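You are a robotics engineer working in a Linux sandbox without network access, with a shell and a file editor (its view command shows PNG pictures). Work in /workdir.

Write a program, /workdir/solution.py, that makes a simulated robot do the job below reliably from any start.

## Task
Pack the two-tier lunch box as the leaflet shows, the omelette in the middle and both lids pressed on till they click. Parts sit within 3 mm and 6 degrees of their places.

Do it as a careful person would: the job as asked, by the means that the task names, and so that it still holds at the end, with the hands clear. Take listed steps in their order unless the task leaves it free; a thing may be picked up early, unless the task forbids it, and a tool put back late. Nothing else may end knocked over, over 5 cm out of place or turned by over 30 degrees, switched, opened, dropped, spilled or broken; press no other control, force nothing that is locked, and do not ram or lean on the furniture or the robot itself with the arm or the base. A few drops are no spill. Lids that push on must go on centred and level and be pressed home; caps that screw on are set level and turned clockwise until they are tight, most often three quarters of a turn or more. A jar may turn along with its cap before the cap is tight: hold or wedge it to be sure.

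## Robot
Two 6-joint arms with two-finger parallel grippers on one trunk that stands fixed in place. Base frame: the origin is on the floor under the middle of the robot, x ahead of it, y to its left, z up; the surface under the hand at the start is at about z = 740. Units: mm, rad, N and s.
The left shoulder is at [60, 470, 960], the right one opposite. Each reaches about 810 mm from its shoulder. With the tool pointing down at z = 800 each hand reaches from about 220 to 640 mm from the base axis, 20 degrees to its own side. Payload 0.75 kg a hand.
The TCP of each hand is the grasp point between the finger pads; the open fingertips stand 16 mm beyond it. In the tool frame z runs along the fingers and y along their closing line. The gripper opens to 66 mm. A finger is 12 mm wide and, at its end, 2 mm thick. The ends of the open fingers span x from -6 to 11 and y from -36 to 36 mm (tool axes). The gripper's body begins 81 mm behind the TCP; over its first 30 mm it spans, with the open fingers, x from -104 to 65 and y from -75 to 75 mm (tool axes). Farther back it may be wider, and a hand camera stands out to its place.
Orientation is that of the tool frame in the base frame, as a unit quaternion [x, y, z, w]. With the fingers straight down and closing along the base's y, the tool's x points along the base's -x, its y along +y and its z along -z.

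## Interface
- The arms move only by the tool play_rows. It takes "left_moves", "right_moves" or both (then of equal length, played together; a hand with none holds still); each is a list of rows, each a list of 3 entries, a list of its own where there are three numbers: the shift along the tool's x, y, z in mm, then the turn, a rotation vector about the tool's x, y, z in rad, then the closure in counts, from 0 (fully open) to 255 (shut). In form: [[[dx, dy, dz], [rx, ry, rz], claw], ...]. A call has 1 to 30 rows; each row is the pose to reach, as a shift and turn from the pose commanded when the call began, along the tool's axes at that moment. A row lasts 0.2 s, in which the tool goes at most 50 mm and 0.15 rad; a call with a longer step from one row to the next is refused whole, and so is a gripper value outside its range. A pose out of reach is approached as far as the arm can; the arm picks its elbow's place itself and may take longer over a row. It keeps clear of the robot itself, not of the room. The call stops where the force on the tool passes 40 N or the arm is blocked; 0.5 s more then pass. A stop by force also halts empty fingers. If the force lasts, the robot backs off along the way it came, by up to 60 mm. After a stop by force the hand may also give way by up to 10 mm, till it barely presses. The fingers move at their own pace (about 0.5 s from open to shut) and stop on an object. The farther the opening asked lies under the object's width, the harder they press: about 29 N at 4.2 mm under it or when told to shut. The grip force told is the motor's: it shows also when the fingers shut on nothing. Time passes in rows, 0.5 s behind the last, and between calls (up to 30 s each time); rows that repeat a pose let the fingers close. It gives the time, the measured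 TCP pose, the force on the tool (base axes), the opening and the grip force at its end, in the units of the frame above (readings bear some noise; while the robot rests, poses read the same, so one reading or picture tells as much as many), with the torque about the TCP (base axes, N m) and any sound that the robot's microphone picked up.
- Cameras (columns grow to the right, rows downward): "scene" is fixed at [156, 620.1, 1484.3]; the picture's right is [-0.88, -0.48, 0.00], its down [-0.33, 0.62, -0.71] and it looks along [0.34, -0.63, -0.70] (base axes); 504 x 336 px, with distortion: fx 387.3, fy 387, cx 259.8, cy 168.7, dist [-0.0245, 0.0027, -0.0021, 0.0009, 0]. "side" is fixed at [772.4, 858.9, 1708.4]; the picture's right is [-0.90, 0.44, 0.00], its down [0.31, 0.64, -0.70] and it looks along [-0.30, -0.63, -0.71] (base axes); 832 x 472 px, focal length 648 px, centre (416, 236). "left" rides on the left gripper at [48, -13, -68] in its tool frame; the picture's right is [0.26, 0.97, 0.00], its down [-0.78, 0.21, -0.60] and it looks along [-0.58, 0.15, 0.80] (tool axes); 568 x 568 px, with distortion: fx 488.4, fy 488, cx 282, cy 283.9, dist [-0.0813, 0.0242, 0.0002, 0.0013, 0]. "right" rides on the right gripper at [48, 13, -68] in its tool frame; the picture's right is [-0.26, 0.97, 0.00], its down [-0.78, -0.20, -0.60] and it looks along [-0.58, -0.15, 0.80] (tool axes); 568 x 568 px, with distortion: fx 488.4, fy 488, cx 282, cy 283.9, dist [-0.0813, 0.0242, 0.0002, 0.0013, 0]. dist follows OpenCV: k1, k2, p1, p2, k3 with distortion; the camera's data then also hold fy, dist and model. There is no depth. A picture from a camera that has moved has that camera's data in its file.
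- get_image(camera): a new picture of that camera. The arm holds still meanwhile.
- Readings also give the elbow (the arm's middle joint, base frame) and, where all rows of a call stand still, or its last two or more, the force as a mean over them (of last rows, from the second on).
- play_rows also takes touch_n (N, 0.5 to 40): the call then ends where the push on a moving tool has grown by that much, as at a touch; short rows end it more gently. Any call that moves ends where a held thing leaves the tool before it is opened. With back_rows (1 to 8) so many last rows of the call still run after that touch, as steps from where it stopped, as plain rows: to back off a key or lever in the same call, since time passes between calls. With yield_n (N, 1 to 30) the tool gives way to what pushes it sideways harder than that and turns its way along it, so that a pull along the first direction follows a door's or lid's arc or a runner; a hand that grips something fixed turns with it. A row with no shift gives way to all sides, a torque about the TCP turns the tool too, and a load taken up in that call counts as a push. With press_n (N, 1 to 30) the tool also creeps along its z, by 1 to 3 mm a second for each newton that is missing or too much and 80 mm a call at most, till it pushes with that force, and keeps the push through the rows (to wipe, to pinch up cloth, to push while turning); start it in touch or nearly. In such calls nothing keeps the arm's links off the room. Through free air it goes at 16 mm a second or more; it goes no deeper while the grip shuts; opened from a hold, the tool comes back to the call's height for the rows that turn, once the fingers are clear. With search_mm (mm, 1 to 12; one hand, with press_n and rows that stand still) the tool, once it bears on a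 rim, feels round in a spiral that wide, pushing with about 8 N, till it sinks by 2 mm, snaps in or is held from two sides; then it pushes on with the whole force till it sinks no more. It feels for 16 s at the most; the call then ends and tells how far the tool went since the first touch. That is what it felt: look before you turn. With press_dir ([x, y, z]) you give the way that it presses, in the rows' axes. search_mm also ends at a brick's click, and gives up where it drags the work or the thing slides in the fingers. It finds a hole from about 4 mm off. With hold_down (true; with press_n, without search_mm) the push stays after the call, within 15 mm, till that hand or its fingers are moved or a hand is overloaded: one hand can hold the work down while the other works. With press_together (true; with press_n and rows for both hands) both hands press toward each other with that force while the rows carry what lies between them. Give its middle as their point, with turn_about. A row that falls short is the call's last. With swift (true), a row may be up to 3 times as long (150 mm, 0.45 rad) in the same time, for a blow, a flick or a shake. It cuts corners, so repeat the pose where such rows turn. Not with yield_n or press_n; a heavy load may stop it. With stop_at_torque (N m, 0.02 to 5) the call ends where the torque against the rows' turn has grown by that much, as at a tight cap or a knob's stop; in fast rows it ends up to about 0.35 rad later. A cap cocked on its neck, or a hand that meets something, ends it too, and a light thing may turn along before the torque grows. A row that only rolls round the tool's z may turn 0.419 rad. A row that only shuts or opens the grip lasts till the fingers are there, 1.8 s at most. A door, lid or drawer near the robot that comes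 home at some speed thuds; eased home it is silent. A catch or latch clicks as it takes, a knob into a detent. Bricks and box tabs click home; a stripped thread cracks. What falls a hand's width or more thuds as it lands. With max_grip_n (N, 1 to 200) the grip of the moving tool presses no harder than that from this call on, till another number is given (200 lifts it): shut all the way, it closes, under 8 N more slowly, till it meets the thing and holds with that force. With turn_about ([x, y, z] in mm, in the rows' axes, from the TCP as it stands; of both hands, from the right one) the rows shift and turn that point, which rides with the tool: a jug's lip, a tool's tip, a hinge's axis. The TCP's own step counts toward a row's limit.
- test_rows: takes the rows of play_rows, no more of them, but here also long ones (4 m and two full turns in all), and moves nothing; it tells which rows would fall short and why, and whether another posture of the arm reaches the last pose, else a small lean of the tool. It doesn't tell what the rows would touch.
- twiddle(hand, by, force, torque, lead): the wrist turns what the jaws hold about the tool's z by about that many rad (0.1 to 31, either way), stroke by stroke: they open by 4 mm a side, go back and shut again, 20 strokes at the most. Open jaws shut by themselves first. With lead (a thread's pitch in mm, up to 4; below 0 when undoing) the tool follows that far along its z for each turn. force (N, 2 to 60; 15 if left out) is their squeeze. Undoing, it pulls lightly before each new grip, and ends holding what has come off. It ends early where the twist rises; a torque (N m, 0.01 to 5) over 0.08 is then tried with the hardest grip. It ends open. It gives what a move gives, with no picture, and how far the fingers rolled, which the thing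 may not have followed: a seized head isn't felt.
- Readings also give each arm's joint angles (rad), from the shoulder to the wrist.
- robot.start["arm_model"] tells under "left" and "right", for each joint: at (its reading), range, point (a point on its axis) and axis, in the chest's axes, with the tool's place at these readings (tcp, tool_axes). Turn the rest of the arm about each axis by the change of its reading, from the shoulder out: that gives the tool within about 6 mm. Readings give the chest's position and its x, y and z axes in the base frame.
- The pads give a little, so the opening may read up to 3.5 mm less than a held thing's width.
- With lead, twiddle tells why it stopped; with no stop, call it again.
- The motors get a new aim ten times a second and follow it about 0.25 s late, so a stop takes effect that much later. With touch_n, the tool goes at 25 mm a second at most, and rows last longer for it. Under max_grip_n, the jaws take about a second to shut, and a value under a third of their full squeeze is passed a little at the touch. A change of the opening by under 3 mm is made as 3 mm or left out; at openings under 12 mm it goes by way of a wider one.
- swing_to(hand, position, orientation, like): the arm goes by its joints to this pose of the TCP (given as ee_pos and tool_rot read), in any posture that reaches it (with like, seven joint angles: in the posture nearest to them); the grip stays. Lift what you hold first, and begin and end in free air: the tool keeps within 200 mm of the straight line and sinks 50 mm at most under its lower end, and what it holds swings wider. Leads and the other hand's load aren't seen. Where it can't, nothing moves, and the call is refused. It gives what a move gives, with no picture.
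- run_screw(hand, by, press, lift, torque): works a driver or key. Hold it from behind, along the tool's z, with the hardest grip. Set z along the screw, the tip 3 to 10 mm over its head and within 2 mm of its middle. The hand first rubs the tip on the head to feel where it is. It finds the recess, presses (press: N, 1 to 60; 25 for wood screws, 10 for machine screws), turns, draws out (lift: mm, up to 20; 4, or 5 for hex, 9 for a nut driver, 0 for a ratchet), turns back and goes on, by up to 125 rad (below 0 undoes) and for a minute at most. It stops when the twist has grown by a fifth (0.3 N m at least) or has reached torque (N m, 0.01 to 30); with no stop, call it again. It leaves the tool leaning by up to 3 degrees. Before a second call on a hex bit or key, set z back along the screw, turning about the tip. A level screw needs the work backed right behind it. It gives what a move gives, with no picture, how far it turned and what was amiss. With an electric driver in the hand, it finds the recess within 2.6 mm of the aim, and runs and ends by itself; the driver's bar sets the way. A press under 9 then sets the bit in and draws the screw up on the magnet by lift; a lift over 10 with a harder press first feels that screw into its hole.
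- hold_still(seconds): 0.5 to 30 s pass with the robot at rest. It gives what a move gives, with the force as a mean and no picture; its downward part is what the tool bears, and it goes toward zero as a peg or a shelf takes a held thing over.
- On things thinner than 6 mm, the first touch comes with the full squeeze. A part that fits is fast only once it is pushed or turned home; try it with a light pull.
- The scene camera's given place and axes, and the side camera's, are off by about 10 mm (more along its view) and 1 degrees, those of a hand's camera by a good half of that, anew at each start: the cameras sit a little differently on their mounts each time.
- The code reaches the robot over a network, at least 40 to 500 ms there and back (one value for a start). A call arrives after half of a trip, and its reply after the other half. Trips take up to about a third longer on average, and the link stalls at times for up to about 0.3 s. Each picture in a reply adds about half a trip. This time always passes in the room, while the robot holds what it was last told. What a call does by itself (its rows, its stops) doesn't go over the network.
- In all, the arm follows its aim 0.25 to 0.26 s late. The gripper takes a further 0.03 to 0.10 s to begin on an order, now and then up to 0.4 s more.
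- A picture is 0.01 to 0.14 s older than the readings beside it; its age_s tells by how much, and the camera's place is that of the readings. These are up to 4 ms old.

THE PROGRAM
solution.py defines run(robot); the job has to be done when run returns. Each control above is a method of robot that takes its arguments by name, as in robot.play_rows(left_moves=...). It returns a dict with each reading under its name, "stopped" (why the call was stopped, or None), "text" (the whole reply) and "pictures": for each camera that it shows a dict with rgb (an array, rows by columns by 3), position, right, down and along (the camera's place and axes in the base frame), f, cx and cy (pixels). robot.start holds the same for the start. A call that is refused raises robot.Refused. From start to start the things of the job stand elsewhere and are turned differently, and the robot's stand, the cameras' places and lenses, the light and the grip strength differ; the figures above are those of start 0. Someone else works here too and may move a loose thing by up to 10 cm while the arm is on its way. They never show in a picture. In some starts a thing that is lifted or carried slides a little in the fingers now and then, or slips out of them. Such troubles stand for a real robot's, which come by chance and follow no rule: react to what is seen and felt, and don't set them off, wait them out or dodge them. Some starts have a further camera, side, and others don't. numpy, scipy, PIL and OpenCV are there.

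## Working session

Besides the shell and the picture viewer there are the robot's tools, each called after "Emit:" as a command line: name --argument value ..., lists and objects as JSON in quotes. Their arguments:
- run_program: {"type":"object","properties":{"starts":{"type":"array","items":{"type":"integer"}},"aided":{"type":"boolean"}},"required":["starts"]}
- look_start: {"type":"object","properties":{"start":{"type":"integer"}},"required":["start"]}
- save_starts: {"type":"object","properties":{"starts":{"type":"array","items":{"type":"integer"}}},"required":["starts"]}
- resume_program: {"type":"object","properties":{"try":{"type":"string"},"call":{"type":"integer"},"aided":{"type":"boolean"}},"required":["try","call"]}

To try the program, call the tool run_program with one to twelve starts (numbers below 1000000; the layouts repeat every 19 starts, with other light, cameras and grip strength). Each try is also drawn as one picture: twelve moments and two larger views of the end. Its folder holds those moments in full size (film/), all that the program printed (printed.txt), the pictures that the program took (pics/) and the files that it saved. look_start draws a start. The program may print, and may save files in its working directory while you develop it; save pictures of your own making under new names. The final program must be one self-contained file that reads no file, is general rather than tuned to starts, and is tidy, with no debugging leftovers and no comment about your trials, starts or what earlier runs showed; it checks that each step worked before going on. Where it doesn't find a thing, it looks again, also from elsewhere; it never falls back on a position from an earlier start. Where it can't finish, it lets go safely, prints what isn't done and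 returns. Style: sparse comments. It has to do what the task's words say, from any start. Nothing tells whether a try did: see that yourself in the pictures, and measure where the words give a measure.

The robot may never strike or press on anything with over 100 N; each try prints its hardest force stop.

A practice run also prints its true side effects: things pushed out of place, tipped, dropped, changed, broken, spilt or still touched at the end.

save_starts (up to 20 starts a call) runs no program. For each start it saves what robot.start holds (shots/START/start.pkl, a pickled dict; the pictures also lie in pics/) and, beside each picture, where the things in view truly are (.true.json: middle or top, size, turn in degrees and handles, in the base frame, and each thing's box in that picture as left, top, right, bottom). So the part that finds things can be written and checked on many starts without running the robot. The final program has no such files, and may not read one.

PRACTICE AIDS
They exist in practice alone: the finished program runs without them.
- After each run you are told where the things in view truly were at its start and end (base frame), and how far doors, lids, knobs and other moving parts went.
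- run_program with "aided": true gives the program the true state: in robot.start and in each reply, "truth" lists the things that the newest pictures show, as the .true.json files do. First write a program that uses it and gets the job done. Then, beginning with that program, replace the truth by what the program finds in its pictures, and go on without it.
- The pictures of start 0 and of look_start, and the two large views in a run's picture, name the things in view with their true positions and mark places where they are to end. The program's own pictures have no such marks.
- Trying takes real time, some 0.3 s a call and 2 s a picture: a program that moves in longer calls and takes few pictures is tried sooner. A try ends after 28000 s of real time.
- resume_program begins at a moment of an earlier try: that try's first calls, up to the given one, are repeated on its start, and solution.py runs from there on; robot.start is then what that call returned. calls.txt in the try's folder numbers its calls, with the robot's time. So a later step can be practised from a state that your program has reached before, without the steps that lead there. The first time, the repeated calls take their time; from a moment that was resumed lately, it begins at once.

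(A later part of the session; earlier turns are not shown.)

View /workdir/v/a.png

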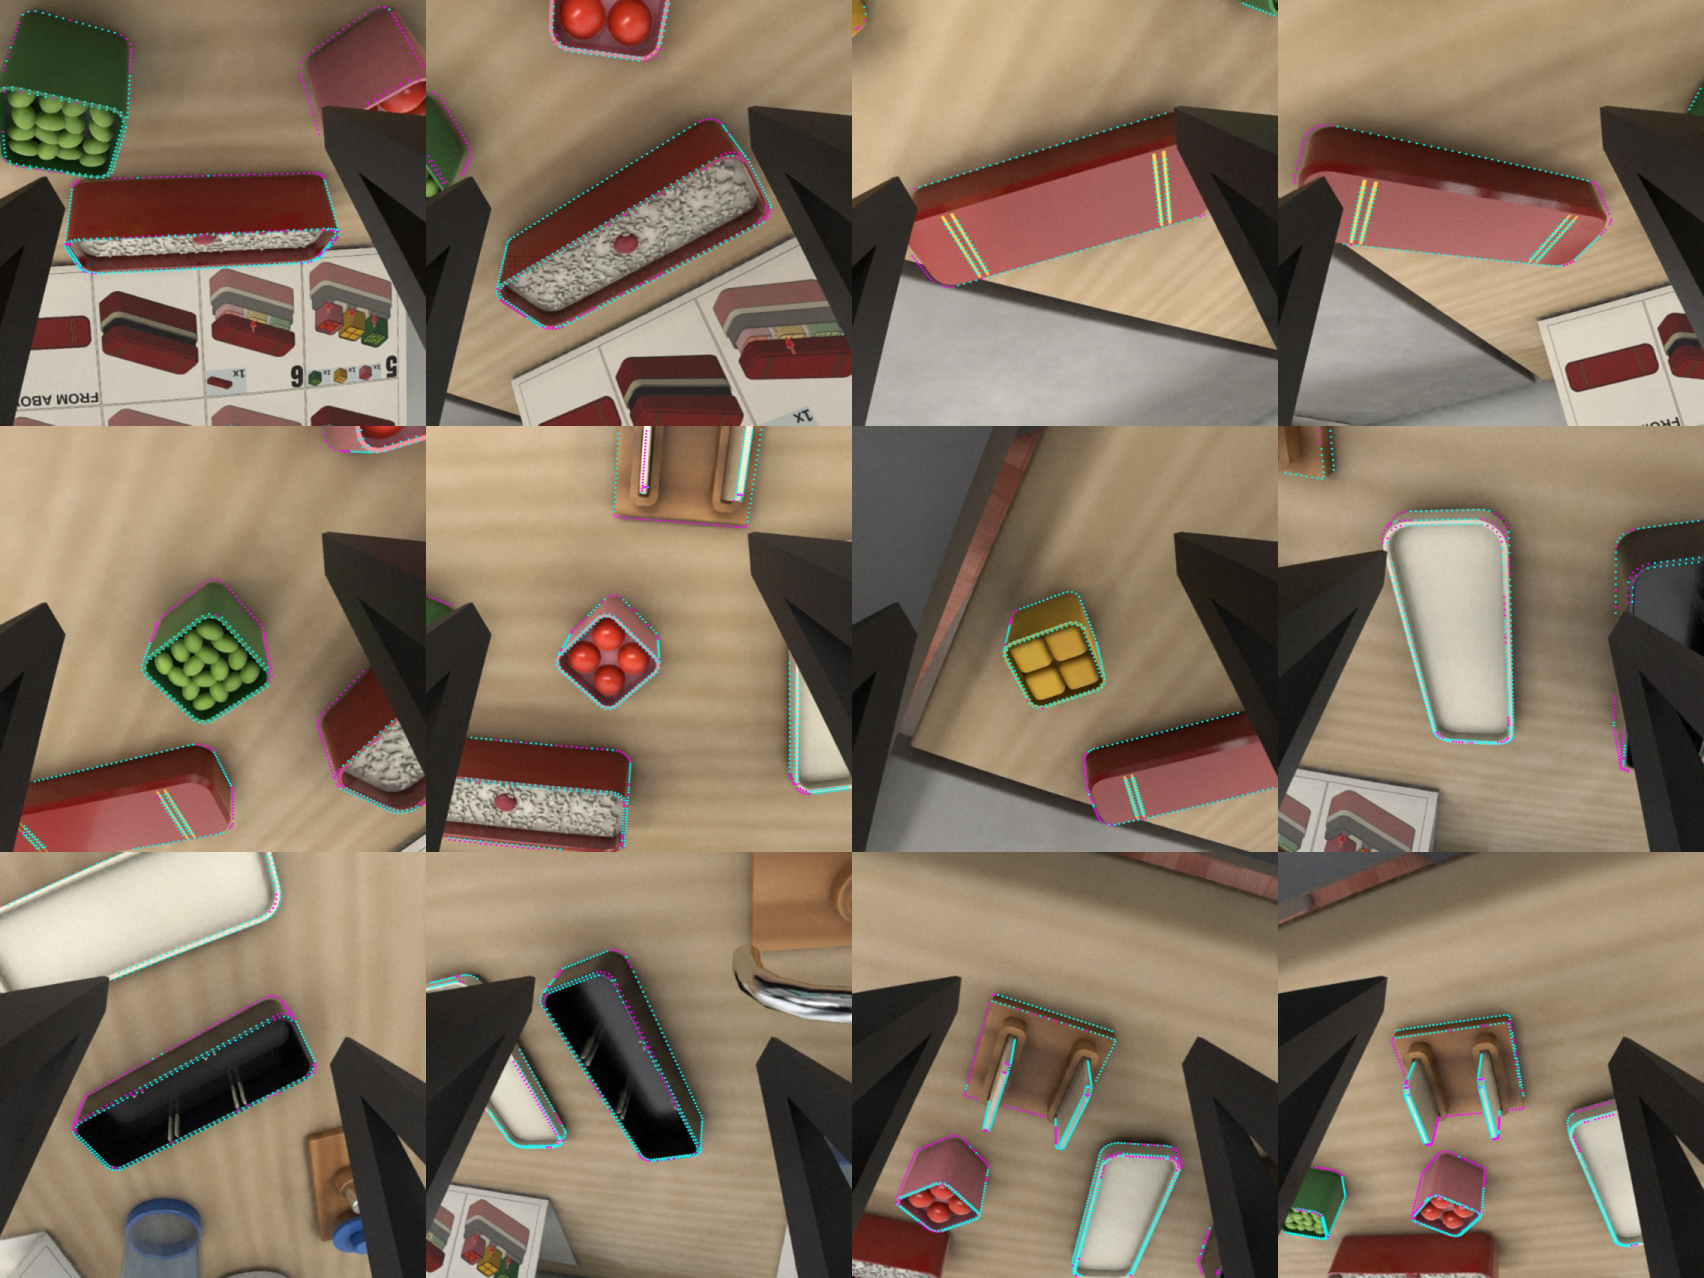

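```bash
cd /workdir && ls && wc -l src/*.py *.py && cat src/kin.py src/vis.py
```

```text
an1.py
camfit.pkl
camfit.py
camfit.txt
dev.py
ff3.py
finger.pkl
fingerfit.py
fingerfit2.py
layouts.py
mont.py
ov0.py
pics
runs
shots
solution.py
src
start0
summ.py
v
   40 src/exp1.py
   23 src/exp2.py
   25 src/exph.py
   71 src/kin.py
   97 src/parts.py
  309 src/vis.py
    9 an1.py
   21 camfit.py
   20 dev.py
   10 ff3.py
   35 fingerfit.py
   54 fingerfit2.py
   26 layouts.py
   13 mont.py
   21 ov0.py
  119 solution.py
    6 summ.py
  899 total
import numpy as np
import cv2
from scipy.spatial.transform import Rotation as Rot

SIGN = {"left": -1.0, "right": 1.0}
FLANGE = np.array([[0.0, 0, 1], [0, 1, 0], [-1, 0, 0]])
UPPER, CRANK, FORE, HAND = np.hypot(300.0, 60.0), np.arctan2(60.0, 300.0), 300.0, 199.75


def rx(a):
    c, s = np.cos(a), np.sin(a)
    return np.array([[1, 0, 0], [0, c, -s], [0, s, c]])


def ry(a):
    c, s = np.cos(a), np.sin(a)
    return np.array([[c, 0, s], [0, 1, 0], [-s, 0, c]])


def rz(a):
    c, s = np.cos(a), np.sin(a)
    return np.array([[c, -s, 0], [s, c, 0], [0, 0, 1]])


def pose(p=(0, 0, 0), R=None):
    T = np.eye(4)
    T[:3, 3] = p
    if R is not None:
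        T[:3, :3] = R
    return T


def inv(T):
    return pose(-T[:3, :3].T @ T[:3, 3], T[:3, :3].T)


def rotvec(R):
    return Rot.from_matrix(R).as_rotvec()


def rotmat(w):
    return Rot.from_rotvec(w).as_matrix()


def fk(h, q):
    s = SIGN[h]
    R = rz(s * q[0]) @ ry(q[1])
    p = np.array([60.0, -470 * s, 960]) + R @ [60, 0, 300]
    R = R @ ry(q[2] - np.pi / 2)
    p = p + R[:, 0] * FORE
    R = R @ rx(s * q[3]) @ ry(q[4]) @ rx(s * q[5])
    return pose(p + R[:, 0] * HAND, R @ FLANGE)


def ik(h, T):
    s = SIGN[h]
    w = T[:3, 3] - HAND * T[:3, 2] - [60.0, -470 * s, 960]
    r, d = np.hypot(w[0], w[1]), np.linalg.norm(w)
    c = (d * d - UPPER ** 2 - FORE ** 2) / (2 * UPPER * FORE)
    if abs(c) > 1:
        return None
    bend, az = np.arccos(c), np.arctan2(w[1], w[0])
    rise = np.arctan2(w[2], r) + np.arctan2(FORE * np.sin(bend), UPPER + FORE * c)
    q1, q2 = np.pi / 2 - CRANK - rise, bend + CRANK
    M = (rz(az) @ ry(q1 + q2 - np.pi / 2)).T @ T[:3, :3] @ FLANGE.T
    return np.array([s * az, q1, q2, s * np.arctan2(M[1, 0], -M[2, 0]), np.arccos(np.clip(M[0, 0], -1, 1)),
                     s * np.arctan2(M[0, 1], M[0, 2])])


def down(yaw, pitch=0.0, roll=0.0):
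    return rz(yaw) @ ry(-pitch) @ rx(roll) @ np.diag([-1.0, 1, -1])


TABLE = 740.0
RED, GREEN, YELLOW = np.array([1.0, -1, 0]), np.array([-1.5, 1.5, 0]), np.array([0.6, 0.4, -1])
LIGHT, WHITE, NONE = np.ones(3) / 3, np.array([-0.6, 0, 1.4]), np.zeros(3)
UP = np.array([0.0, 0, 1])


def unit(v):
    return v / np.linalg.norm(v, axis=-1, keepdims=True)


def apply(T, P):
    return P @ T[:3, :3].T + T[:3, 3]


def lookup(img, uv):
    flat = uv.reshape(-1, 2).astype(np.float32)
    n = len(flat)
    grid = np.zeros((n // 1024 + 1, 1024, 2), np.float32)
    grid.reshape(-1, 2)[:n] = flat
    out = cv2.remap(img, grid, None, cv2.INTER_LINEAR, borderMode=cv2.BORDER_REPLICATE)
    return out.reshape((-1,) + img.shape[2:])[:n].reshape(uv.shape[:-1] + img.shape[2:])


def ring(length, width, radius, step):
    """Points and outward normals round a rounded rectangle."""
    P, N = [], []
    half = np.array([length, width]) / 2 - radius
    for k, s in enumerate([(1, 1), (-1, 1), (-1, -1), (1, -1)]):
        n = max(2, int(round(radius * np.pi / 2 / step)))
        for a in (k + (np.arange(n) + 0.5) / n) * np.pi / 2:
            N.append([np.cos(a), np.sin(a)])
            P.append(half * s + radius * np.array(N[-1]))
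        a, span = (k + 1) * np.pi / 2, 2 * half[k % 2]
        n = max(1, int(round(span / (step * (1.5 if span > 100 else 1)))))
        for t in (np.arange(n) + 0.5) / n:
            N.append([np.cos(a), np.sin(a)])
            P.append(half * s + radius * np.array(N[-1]) + t * span * np.array([-np.sin(a), np.cos(a)]))
    return np.pad(P, ((0, 0), (0, 1))), np.pad(N, ((0, 0), (0, 1)))


def prism(length, width, radius, z0, z1):
    """Half spaces (n, d) of a rounded box."""
    a = np.arange(16) * np.pi / 8
    N = np.stack([np.cos(a), np.sin(a), 0 * a], 1)
    d = np.abs(N[:, :2]) @ (np.array([length, width]) / 2 - radius) + radius
    return np.vstack([np.c_[N, d], [[0, 0, 1, z1], [0, 0, -1, -z0]]])


def blocked(solid, eye, P, margin):
    """Whether the sight lines from eye to P pass through a convex solid."""
    room = solid[:, 3] + margin - solid[:, :3] @ eye
    rate = (P - eye) @ solid[:, :3].T
    t = room / np.where(np.abs(rate) < 1e-9, 1e-9, rate)
    return np.where(rate < 0, t, 0).max(1) < np.minimum(np.where(rate >= 0, t, 1).min(1), 1)


class Shape:
    """Edge samples: place, tangent, the two faces' normals, and the colour step at an outline and at a crease."""

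    def __init__(self):
        self.E, self.solids, self.tags = np.zeros((0, 6, 3)), [], []

    def add(self, P, tangent, n1, n2, outline, crease, tag=""):
        self.E = np.concatenate([self.E, np.stack(np.broadcast_arrays(P, tangent, n1, n2, outline, crease), 1)])
        self.tags += [tag] * len(P)

    def rim(self, dims, z, outline, crease, side=1, face=1, step=2.5, tag=""):
        P, N = ring(*dims, step)
        self.add(P + z * UP, np.cross(UP, N), face * UP, side * N, outline, crease, tag)

    def wall(self, dims, z0, z1, outline):
        half = np.array([dims[0], dims[1], 0]) / 2 - [dims[2], dims[2], 0]
        zs = np.arange(z0 + 2, z1 - 1, 2.5)[:, None] * UP
        for a in (np.arange(48) + 0.5) * np.pi / 24:
            n = rz(a)[:, 0]
            self.add(np.sign(n) * half + dims[2] * n + zs, UP, rz(a - np.pi / 48)[:, 0], rz(a + np.pi / 48)[:, 0],
                     outline, NONE, "wall")
        self.solids.append(prism(*dims, z0, z1))

    def line(self, a, b, n1, n2, outline, crease, step=1.5, tag=""):
        a, b = np.array(a, float), np.array(b, float)
        n = max(1, int(np.linalg.norm(b - a) / step))
        self.add(a + (np.arange(n)[:, None] + 0.5) / n * (b - a), unit(b - a), unit(np.array(n1, float)),
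                 unit(np.array(n2, float)), outline, crease, tag)


def inset(dims, d):
    return dims[0] - 2 * d, dims[1] - 2 * d, dims[2] - d


def tub(dims, height, wall, colour, inner):
    s = Shape()
    s.rim(dims, height, colour, LIGHT * 0.7, tag="top")
    s.rim(inset(dims, wall), height, inner, LIGHT * 0.7, side=-1, tag="inner")
    s.rim(dims, 0, colour, NONE, face=-1, tag="foot")
    s.wall(dims, 0, height, colour)
    return s


class Shot:
    def __init__(self, pic):
        self.rgb = cv2.GaussianBlur(np.asarray(pic["rgb"], np.float32), (0, 0), 0.7)
        u, _, vt = np.linalg.svd(np.array([pic["right"], pic["down"], pic["along"]], float).T)
        self.given = pose(pic["position"], u @ vt)
        self.f = np.array([pic["f"], pic.get("fy") or pic["f"]])
        self.c = np.array([pic["cx"], pic["cy"]], float)
        self.dist = np.zeros(5)
        if pic.get("dist") is not None:
            self.dist[:len(pic["dist"])] = pic["dist"][:5]
        self.free = np.zeros(self.rgb.shape[:2], np.float32)
        self.free[3:-3, 3:-3] = 1

    def project(self, X):
        z = np.maximum(X[..., 2], 1.0)
        x, y = np.clip(X[..., 0] / z, -1.5, 1.5), np.clip(X[..., 1] / z, -1.5, 1.5)
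        k1, k2, p1, p2, k3 = self.dist
        r2 = x * x + y * y
        k = 1 + r2 * (k1 + r2 * (k2 + r2 * k3))
        return np.stack([x * k + 2 * p1 * x * y + p2 * (r2 + 2 * x * x),
                         y * k + 2 * p2 * x * y + p1 * (r2 + 2 * y * y)], -1) * self.f + self.c

    def sees(self, uv):
        return lookup(self.free, uv) > 0.99


def trace(shot, cam, T, shape, others=(), margin=1.5):
    """The visible edge samples of a shape at T: indices, world places, pixels, pixel normals, colour steps, pixels per mm."""
    E, eye = shape.E, apply(inv(T), cam[:3, 3])
    ray = unit(E[:, 0] - eye)
    f1, f2 = -(ray * E[:, 2]).sum(1), -(ray * E[:, 3]).sum(1)
    outline = (f1 > 0) != (f2 > 0)
    colour = np.where(outline[:, None], E[:, 4], E[:, 5])
    ok = (outline | (np.minimum(f1, f2) > 0.08)) & colour.any(1)
    ok &= np.abs((ray * E[:, 1]).sum(1)) < 0.97
    i = np.flatnonzero(ok)
    for solid in shape.solids:
        i = i[~blocked(solid, eye, E[i, 0], -0.5)]
    P = apply(T, E[i, 0])
    for T2, other in others:
        for solid in other.solids:
            keep = ~blocked(solid, apply(inv(T2), cam[:3, 3]), apply(inv(T2), P), margin)
            i, P = i[keep], P[keep]
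    m = unit(np.cross(ray[i], E[i, 1]))
    m *= np.sign((m * np.where(outline[i, None], E[i, 3] + E[i, 2], E[i, 3] - E[i, 2])).sum(1))[:, None]
    m, back = m @ T[:3, :3].T, inv(cam)
    uv = shot.project(apply(back, P))
    t = unit(shot.project(apply(back, P + E[i, 1] @ T[:3, :3].T * 0.1)) - uv + 1e-12)
    normal = t[:, ::-1] * [1, -1]
    gain = ((shot.project(apply(back, P + m * 0.1)) - uv) * normal).sum(1) * 10
    normal *= np.sign(gain)[:, None]
    k = shot.sees(uv) & (apply(back, P)[:, 2] > 15)
    return i[k], P[k], uv[k], normal[k], colour[i][k], (m * np.abs(gain)[:, None])[k]


def strength(drop):
    drop = np.maximum(drop, 0) ** 2
    return drop / (drop + 0.035 ** 2)


def steps(shot, uv, normal, colour, reach, count=3):
    """Offsets and strengths of the clearest colour steps along each normal."""
    d = np.arange(-reach - 1.5, reach + 2, 1.0)
    at = uv[:, None] + d[:, None] * normal[:, None]
    side = normal[:, None, ::-1] * [1.2, -1.2]
    rgb = (lookup(shot.rgb, at) + lookup(shot.rgb, at + side) + lookup(shot.rgb, at - side)) / 3
    level = (np.log(rgb + 10) * colour[:, None]).sum(2)
    drop = level[:, :-1] - level[:, 1:]
    a, b, c = drop[:, :-2], drop[:, 1:-1], drop[:, 2:]
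    power = np.where((b >= a) & (b > c), b, 0) * shot.sees((at[:, 1:-2] + at[:, 2:-1]) / 2)
    k = np.argsort(-power, 1)[:, :count]
    rows = np.arange(len(uv))[:, None]
    # The step is placed on plain pixel values, where blur doesn't pull it to the dark side.
    lo, hi = np.maximum(k - 1, 0), np.minimum(k + 4, len(d) - 1)
    axis = rgb[rows, lo] - rgb[rows, hi]
    slope = (np.diff(rgb, axis=1)[rows[..., None], np.clip(k[..., None] + np.arange(-1, 4), 0, len(d) - 2)]
             * -axis[:, :, None]).sum(3)
    j = 1 + slope[..., 1:4].argmax(2)[..., None]
    a, b, c = (np.take_along_axis(slope, j + o, 2)[..., 0] for o in (-1, 0, 1))
    shift = np.clip((a - c) / np.minimum(2 * (a - 2 * b + c), -1e-6), -0.6, 0.6)
    return k - reach + j[..., 0] - 2 + shift, strength(power[rows, k])


class Node:
    """A pose to estimate, with a prior spread in mm and degrees along given axes, about a pivot."""

    def __init__(self, T, spread=None, pivot=None, axes=None):
        self.T, self.x = T.copy(), np.zeros(6)
        self.pivot = np.array(T[:3, 3] if pivot is None else pivot, float)
        self.start, self.free = T.copy(), spread is not None
        if self.free:
            A = np.kron(np.eye(2), np.eye(3) if axes is None else axes)
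            self.info = A @ np.diag((np.array(spread) * ([1] * 3 + [np.pi / 180] * 3)) ** -2.0) @ A.T
            self.cov = np.linalg.inv(self.info)

    def set(self, x):
        self.x = np.array(x, float)
        R = rotmat(self.x[3:])
        self.T = pose(self.pivot + self.x[:3] - R @ self.pivot, R) @ self.start

    def rows(self, P, g):
        return np.c_[g, np.cross(P - self.pivot - self.x[:3], g)]


class Term:
    """One shape as one shot sees it."""

    def __init__(self, shot, cam, body, shape, others=(), margin=1.5):
        self.shot, self.cam, self.body, self.shape, self.others, self.margin = shot, cam, body, shape, others, margin
        self.count, self.score = 0, 0.0

    def trace(self):
        return trace(self.shot, self.cam.T, self.body.T, self.shape, [(n.T, s) for n, s in self.others], self.margin)


def fit(terms, widths=(5, 3, 1.8, 1.1, 0.8), links=()):
    """Pulls the free nodes onto the pictures' edges, with a narrowing window. Returns the mean support, 0 to 1."""
    nodes = [n for n in dict.fromkeys(n for t in terms for n in (t.cam, t.body)) if n.free]
    span = {n: slice(6 * k, 6 * k + 6) for k, n in enumerate(nodes)}
    size = 6 * len(nodes)
    info = np.zeros((size, size))
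    for n in nodes:
        info[span[n], span[n]] = n.info
    for width in widths:
        J, D, S, owner = [np.zeros((0, size))], [np.zeros((0, 3))], [np.zeros((0, 3))], []
        for t in terms:
            t.index, P, t.uv, t.normal, colour, g = t.trace()
            t.count = len(P)
            owner.append(t.count)
            if t.count:
                d, s = steps(t.shot, t.uv, t.normal, colour, int(2.5 * width + 1.5))
                rows = np.zeros((len(P), size))
                for n, sign in ((t.body, 1), (t.cam, -1)):
                    if n.free:
                        rows[:, span[n]] += sign * n.rows(P, g)
                J.append(rows), D.append(d), S.append(s)
        J, D, S = np.vstack(J), np.vstack(D), np.vstack(S)
        x0, dx = np.concatenate([n.x for n in nodes] + [[]]), np.zeros(size)
        for _ in range(6):
            miss = D - (J @ dx)[:, None]
            like = S * np.exp(-0.5 * (miss / width) ** 2)
            w = like / (like.sum(1, keepdims=True) + 0.15) / (6 * width ** 2)
            H = (J * w.sum(1)[:, None]).T @ J + info
            dx = np.linalg.solve(H, J.T @ (w * D).sum(1) - info @ x0) if size else dx
        cov = np.linalg.inv(H)
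        for n in nodes:
            n.set(n.x + dx[span[n]])
            n.cov = cov[span[n], span[n]]
    miss = D - (J @ dx)[:, None]
    like = S * np.exp(-0.5 * (miss / 1.2) ** 2)
    cuts = np.cumsum(owner)[:-1]
    pick = like.argmax(1)[:, None]
    for t, best, d in zip(terms, np.split(like.max(1), cuts), np.split(np.take_along_axis(D, pick, 1)[:, 0], cuts)):
        t.support, t.score = best, best.mean() if len(best) else 0.0
        t.found = t.uv + d[:, None] * t.normal
    return like.max(1).mean() if len(like) else 0.0


def sweep(terms, reach, blur=2.0, limit=160):
    """Scores picture shifts of the terms' edges. Returns the shifts and their scores."""
    shot = terms[0].shot
    if getattr(shot, "blur", None) != blur:
        level = cv2.GaussianBlur(np.log(shot.rgb + 10), (0, 0), blur)
        shot.blur = blur
        shot.slope = np.concatenate([cv2.Sobel(level, -1, 1, 0), cv2.Sobel(level, -1, 0, 1)], 2) * (-blur / 12)
        shot.slope *= shot.free[..., None]
    uv, normal, colour = (np.vstack(a) for a in list(zip(*[t.trace() for t in terms]))[2:5])
    g = np.arange(-int(reach / blur / 1.5), int(reach / blur / 1.5) + 1) * blur * 1.5
    shifts = np.stack(np.meshgrid(g, g), -1).reshape(-1, 2)
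    if len(uv) < 10:
        return shifts, np.zeros(len(shifts))
    k = np.linspace(0, len(uv) - 1, min(limit, len(uv))).astype(int)
    at = np.rint(uv[k, None] + shifts).astype(int)
    slope = shot.slope[at[..., 1].clip(0, shot.rgb.shape[0] - 1), at[..., 0].clip(0, shot.rgb.shape[1] - 1)]
    weight = (normal[k, :, None] * colour[k, None]).reshape(-1, 6).astype(np.float32)
    across = (normal[k, ::-1, None] * np.array([1, -1])[:, None] * colour[k, None]).reshape(-1, 6).astype(np.float32)
    drop = (slope @ weight[..., None])[..., 0] - np.abs(slope @ across[..., None])[..., 0]
    return shifts, strength(drop).mean(0)


def search(terms, node, guesses, reach, keep=3, blur=2.0, widths=(5, 3, 1.8, 1.1, 0.8)):
    """Fits from the best picture shifts of several guesses of one node, and keeps the best fit."""
    nodes = [n for n in dict.fromkeys(n for t in terms for n in (t.cam, t.body)) if n.free]
    before = [n.x.copy() for n in nodes]
    base, trials = node.x.copy(), []
    for guess in guesses:
        node.set(base + guess)
        shifts, scores = sweep(terms, reach, blur)
        for _ in range(2):
            k = scores.argmax()
            trials.append((scores[k], node.x.copy(), shifts[k]))
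            scores = np.where(np.linalg.norm(shifts - shifts[k], axis=1) > 4 * blur, scores, 0)
    results = []
    for _, x, shift in sorted(trials, key=lambda t: -t[0])[:keep]:
        for n, v in zip(nodes, before):
            n.set(v)
        node.set(x)
        for _ in range(1 if shift.any() else 0):
            seen = [t.trace() for t in terms]
            P, uv, normal, g = (np.vstack([s[k] for s in seen]) for k in (1, 2, 3, 5))
            J = node.rows(P, g) * (1 if node is terms[0].body else -1)
            node.set(x + np.linalg.solve(J.T @ J / 50 + node.info, J.T @ (normal @ shift) / 50))
        score = fit(terms, widths)
        count = sum(t.count for t in terms)
        results.append((score * count / (count + 20) - 0.002 * (node.x @ node.info @ node.x), [n.x.copy() for n in nodes]))
    for n, v in zip(nodes, max(results, key=lambda r: r[0])[1]):
        n.set(v)
    return fit(terms, widths[-1:])
```

```bash
cd /workdir && cat src/parts.py src/exph.py src/exp2.py dev.py camfit.py mont.py
```

```text
BOX, TIER, CUP = (172.0, 58.0, 12.0), (166.0, 52.0, 9.0), (44.0, 44.0, 7.0)
HEIGHT = {"rice": 42.0, "inner": 18.0, "upper": 32.0, "lid": 28.0, "bean": 42.0, "omelette": 42.0, "tomato": 42.0,
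          "divider": 41.0, "rack": 22.0}
PLUG, SLOT, POCKET = 8.0, 27.0, 21.0
TIP = np.array([3.0, 0, 16.0])


def inner_lid():
    s = Shape()
    s.rim(BOX, 18, WHITE, LIGHT, tag="top")
    s.rim(inset(BOX, 2.4), 18, LIGHT, LIGHT, side=-1, tag="inner")
    s.rim(BOX, PLUG, WHITE, NONE, face=-1, tag="foot")
    s.wall(BOX, PLUG, 18, WHITE)
    s.solids.append(prism(*inset(BOX, 2.5), 0, PLUG))
    return s


def top_lid():
    s = Shape()
    P, N = ring(*BOX, 2.5)
    s.add(P + 25 * UP, np.cross(UP, N), unit(N + UP), N, RED, NONE, "shoulder")
    P, N = ring(*inset(BOX, 3), 2.5)
    s.add(P + 28 * UP, np.cross(UP, N), UP, unit(N + UP), RED, NONE, "top")
    s.rim(BOX, 0, RED, NONE, face=-1, tag="foot")
    s.wall(BOX, 0, 25, RED)
    for x, side in ((51, -1), (53, 1), (56, -1), (58, 1)):
        for end in (1, -1):
            s.line([end * x, -22, 28], [end * x, 22, 28], UP, UP + [0.02 * side * end, 0, 0], NONE, [0, 1.2, -0.6], 3, x)
    return s


def divider(at=(0, 0, 0), s=None, lowest=0.0):
    s, at = s or Shape(), np.array(at, float)
    outline = np.array([[22.5, 0, lowest], [22.5, 0, 38], [19.5, 0, 41], [-19.5, 0, 41], [-22.5, 0, 38], [-22.5, 0, lowest]])
    normals = [np.cross([0, 1, 0], unit(b - a)) for a, b in zip(outline, outline[1:])]
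    for k, (a, b, n) in enumerate(zip(outline, outline[1:], normals)):
        for y in (1, -1):
            o = at + [0, 1.5 * y, 0]
            s.line(a + o, b + o, n, [0, y, 0], WHITE, LIGHT * (n[2] > 0.5), 1.2, "top" if k == 2 else "side")
        if k:
            s.line(a + at - [0, 1.2, 0], a + at + [0, 1.2, 0], *sorted(normals[k - 1:k + 1], key=lambda v: -v[2]),
                   WHITE, LIGHT, 0.6, f"end{k}")
    solid = np.array([list(n) + [n @ a] for n, a in zip(normals, outline)] + [[0, 1, 0, 1.5], [0, -1, 0, 1.5], [0, 0, -1, 0]])
    solid[:, 3] += solid[:, :3] @ at
    s.solids.append(solid)
    return s


def rack():
    s = Shape()
    s.rim((68, 74, 2), 10, RED + YELLOW * 0.5, LIGHT, tag="top")
    s.rim((68, 74, 2), 0, RED + YELLOW * 0.5, NONE, face=-1, tag="foot")
    s.solids.append(prism(68, 74, 2, 0, 10))
    for y in (-POCKET, POCKET):
        solid = prism(56, 14, 5, 10, 22)
        solid[:, 3] += solid[:, 1] * y
        s.solids.append(solid)
    return s


def finger_outline(opening, side):
    """Corners of a finger's outline in the tool frame: outer edge, tip, inner edge."""
    V = np.array([[20.9, 29.3, -47], [7.9, 2.4, 16], [7.9, 0, 16], [-1.9, 0, 16], [-24.9, 6.4, -48.5]])
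    return (V + [0, opening / 2, 0]) * [1, side, 1]


def fingers(opening):
    s = Shape()
    for side in (1, -1):
        V = finger_outline(opening, side)
        s.line(V[1], V[1] * 0.5 + V[0] * 0.5, [1, 0, 0.4], [0, side, 0.4], -LIGHT, NONE, 0.7)
        s.line(V[2], V[3], UP, [0, -side, 0], -LIGHT, NONE, 0.4)
        s.line(V[3], V[3] * 0.35 + V[4] * 0.65, [-1, 0, 0.3], [0, -side, 0], -LIGHT, NONE, 0.9)
    return s


def hide_fingers(shot, mount, opening):
    covered = np.zeros(shot.free.shape, np.uint8)
    for side in (1, -1):
        V = apply(inv(mount), finger_outline(opening, side))
        uv = shot.project(np.vstack([np.linspace(a, b, 12) for a, b in zip(V, V[1:])]))
        cv2.fillPoly(covered, [np.rint(np.vstack([uv, [shot.c[0] + side * 900, 1100]])).astype(np.int32)], 1)
    shot.free[cv2.dilate(covered, np.ones((9, 9), np.uint8)) > 0] = 0


SHAPES = {"rice": tub(BOX, 42, 2, RED, RED), "inner": inner_lid(), "upper": tub(TIER, 32, 2, -LIGHT, LIGHT),
          "lid": top_lid(), "bean": tub(CUP, 42, 1.5, GREEN, LIGHT), "omelette": tub(CUP, 42, 1.5, YELLOW, LIGHT),
          "tomato": tub(CUP, 42, 1.5, RED, LIGHT), "divider": divider(lowest=12), "rack": rack()}


def find_mount(shot, given, opening):
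    cam = Node(given, [5, 5, 5, 0.5, 0.5, 0.5])
    guesses = [np.r_[given[:3, 2] * d, 0, 0, 0] for d in range(-20, 21, 2)]
    score = search([Term(shot, cam, Node(np.eye(4)), fingers(opening))], cam, guesses, 100, keep=4)
    return cam.T, score
import pickle
class X:
    def __init__(s,robot):
        s.robot=robot; s.r=robot.start; s.LOG=[]; s.PICS=[]
        s.cmd={h:s.meas(h) for h in SIGN}; s.claw={h:0 for h in SIGN}
        s.T={}
        for t in robot.start.get('truth',[]): s.T.setdefault(t['name'],t)
    def meas(s,h):
        r=s.r; return pose(r[h+'_ee_pos'], Rot.from_quat(r[h+'_tool_rot']).as_matrix())
    def note(s,r,h,tag):
        s.r=r
        s.LOG.append(dict(tag=tag,h=h,cmd=s.cmd[h],r={k:v for k,v in r.items() if k not in('truth','pictures')}))
    def play(s,h,Ts,tag='',**kw):
        rows=[]
        for T in Ts:
            d=inv(s.cmd[h])@T
            rows.append([list(d[:3,3]),list(rotvec(d[:3,:3])),s.claw[h]])
        r=s.robot.play_rows(**{h+'_moves':rows},**kw); s.cmd[h]=Ts[-1]; s.note(r,h,tag); return r
    def go(s,h,T,tag='go',step=30,**kw):
        c=s.cmd[h]; d=inv(c)@T; w=rotvec(d[:3,:3])
        n=int(max(1,np.ceil(np.linalg.norm(d[:3,3])/step),np.ceil(np.linalg.norm(w)/0.12)))
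        return s.play(h,[c@pose(d[:3,3]*(k+1)/n,rotmat(w*(k+1)/n)) for k in range(n)],tag,**kw)
    def pic(s,c,tag=''):
        r=s.robot.get_image(camera=c); s.PICS.append(dict(pic=r['pictures'][c],cam=c,r=s.LOG[-1]['r'],truth=r.get('truth'),tag=tag)); return r['pictures'][c]
    def save(s): pickle.dump((s.LOG,s.PICS),open('log.pkl','wb'))
def run(robot):
    x=X(robot); h='right'; rng=np.random.default_rng(1)
    np.set_printoptions(precision=1,suppress=True,linewidth=200)
    x.go('left',pose([330,300,980],down(0)))
    T0=pose([370,-20,900],down(0.2))
    x.go(h,pose([370,-200,950],down(0.2))); x.go(h,T0)
    for k in range(12):
        x.note(robot.hold_still(seconds=0.5 if k<8 else 4),h,'hold'); print('hold',x.r['clock'],(x.meas(h)-T0)[:3,3],x.r[h+'_contact_force'],x.r[h+'_joint angles'])
    for k in range(4): print('img',x.pic(h)['position'])
    for k in range(8):
        x.play(h,[T0]); print('row',x.r['clock'],(x.meas(h)-T0)[:3,3],x.r[h+'_contact_force'],x.r[h+'_joint angles'])
    for h,names in (('right',['rice tier','lunch box lid','bean cup','tomato cup','omelette cup']),('left',['inner lid','upper tier','divider rack','rice tier'])):
        for name in names:
            t=x.T[name]; c=np.array(t['centre']); n=0
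            for tries in range(300):
                yaw=rng.uniform(-1.2,1.6)*SIGN[h]; pitch=rng.uniform(-.3,.5); R=down(yaw,pitch,rng.uniform(-.1,.1))
                look=R@[-.58,-.15*SIGN[h],.8]; dist=rng.uniform(190,260) if 'cup' not in name else rng.uniform(150,230)
                T=pose(c-look*dist-R@[48,13*SIGN[h],-68]+rng.uniform(-10,10,3),R); q=ik(h,T)
                if q is None or T[2,3]<835 or q[1]>1.15 or abs(q[5])>2.2 or T[0,3]>600 or T[1,3]>300: continue
                x.go(h,T); x.pic(h,name); n+=1
                if n==(5 if 'cup' not in name else 3): break
        x.go(h,pose([330,-300*SIGN[h],980],down(0)))
    x.save()
import sys,pickle,glob,json,time,os
for _f in ('kin','vis','parts'): exec(compile(open(f'/workdir/src/{_f}.py').read(),_f+'.py','exec'))
from mont import mont
from scipy.optimize import least_squares
np.set_printoptions(precision=2,suppress=True,linewidth=200)
NAMES={'rice tier':'rice','upper tier':'upper','inner lid':'inner','lunch box lid':'lid','bean cup':'bean','omelette cup':'omelette','tomato cup':'tomato','divider':'divider','divider rack':'rack'}
def truth_poses(things):
    out={}
    for t in things:
        if t['name'] in NAMES:
            n=NAMES[t['name']]; k=n+('2' if n in out else '')
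            out[k]=pose([*t['centre'][:2],t['foot_top_z'][0]],rz(np.radians(t['yaw']+(90 if n=='rack' else 0))))
    return out
def tool(r,h): return pose(r[h+'_ee_pos'], Rot.from_quat(r[h+'_tool_rot']).as_matrix())
def draw(shot,terms,scale=1,im=None):
    if im is None: im=cv2.resize(shot.rgb[...,::-1].astype(np.uint8),None,fx=scale,fy=scale,interpolation=cv2.INTER_CUBIC)
    for t in terms:
        if t.shot is shot and t.count:
            for u,s in zip(t.uv,t.support): cv2.circle(im,tuple(((u+.5)*scale*16-8).round().astype(int)),12,(255,255,0) if s>.4 else (255,0,255),-1,cv2.LINE_AA,4)
    return im
exec(open('dev.py').read())
OUT={}; ims=[]
for run in sys.argv[1:]:
    LOG,PICS=pickle.load(open(f'runs/{run}/log.pkl','rb'))
    TP=truth_poses(PICS[0]['truth']); mounts={}; rec=[]
    for k,P in enumerate(PICS[3:]):
        h=P['cam']; shot=Shot(P['pic']); tl=tool(P['r'],h)
        if h not in mounts:
            given=inv(tl)@shot.given; M,s=find_mount(shot,given,66); mounts[h]=(given,M); print(h,'mount',s,(M-given)[:3,3])
        given,M=mounts[h]; tl=shot.given@inv(given)
        hide_fingers(shot,M,66)
        cam=Node(tl@M,[10,10,10,3,3,3],tl[:3,3]); B={n:Node(T) for n,T in TP.items()}
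        terms=[Term(shot,cam,B[n],SHAPES[n.rstrip('2')],[(B[m],SHAPES[m.rstrip('2')]) for m in B if m!=n]) for n in B if np.linalg.norm(TP[n][:3,3]-tl[:3,3])<330]
        g=[np.r_[cam.T[:3,2]*d,cam.T[:3,2]*a] for d in (-10,0,10) for a in (-.06,-.03,0,.03,.06)]
        s=search(terms,cam,g,60,keep=4,widths=(8,5,3,2,1.2,.8))
        print(run,k,h,P['tag'],round(s,2),cam.x[:3],np.degrees(cam.x[3:]),' tool axes',tl[:3,:3].T@cam.x[:3],tl[:3,:3].T@np.degrees(cam.x[3:]))
        rec.append(dict(h=h,tool=tl,true=cam.T@inv(M),M=M,score=s,k=k+3,q=np.delete(P['r'][h+'_joint angles'],2),cov=cam.cov))
        if k%3==1: ims.append(draw(shot,terms))
    OUT[run]=rec
pickle.dump(OUT,open('camfit.pkl','wb'))
mont(ims[:12],'v/a.png',4,0.75)
import sys, cv2, numpy as np
def mont(files, out, cols, scale=1.0, size=None):
    ims=[cv2.imread(f) if isinstance(f,str) else f for f in files]
    if size: ims=[cv2.resize(i,size,interpolation=cv2.INTER_AREA) for i in ims]
    elif scale!=1: ims=[cv2.resize(i,None,fx=scale,fy=scale,interpolation=cv2.INTER_AREA if scale<1 else cv2.INTER_CUBIC) for i in ims]
    h=max(i.shape[0] for i in ims); w=max(i.shape[1] for i in ims)
    rows=(len(ims)+cols-1)//cols
    M=np.zeros((rows*h,cols*w,3),np.uint8)
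    for k,i in enumerate(ims):
        M[(k//cols)*h:(k//cols)*h+i.shape[0],(k%cols)*w:(k%cols)*w+i.shape[1]]=i
    cv2.imwrite(out,M)
if __name__=='__main__':
    mont(sys.argv[4:],sys.argv[1],int(sys.argv[2]),float(sys.argv[3]))
```

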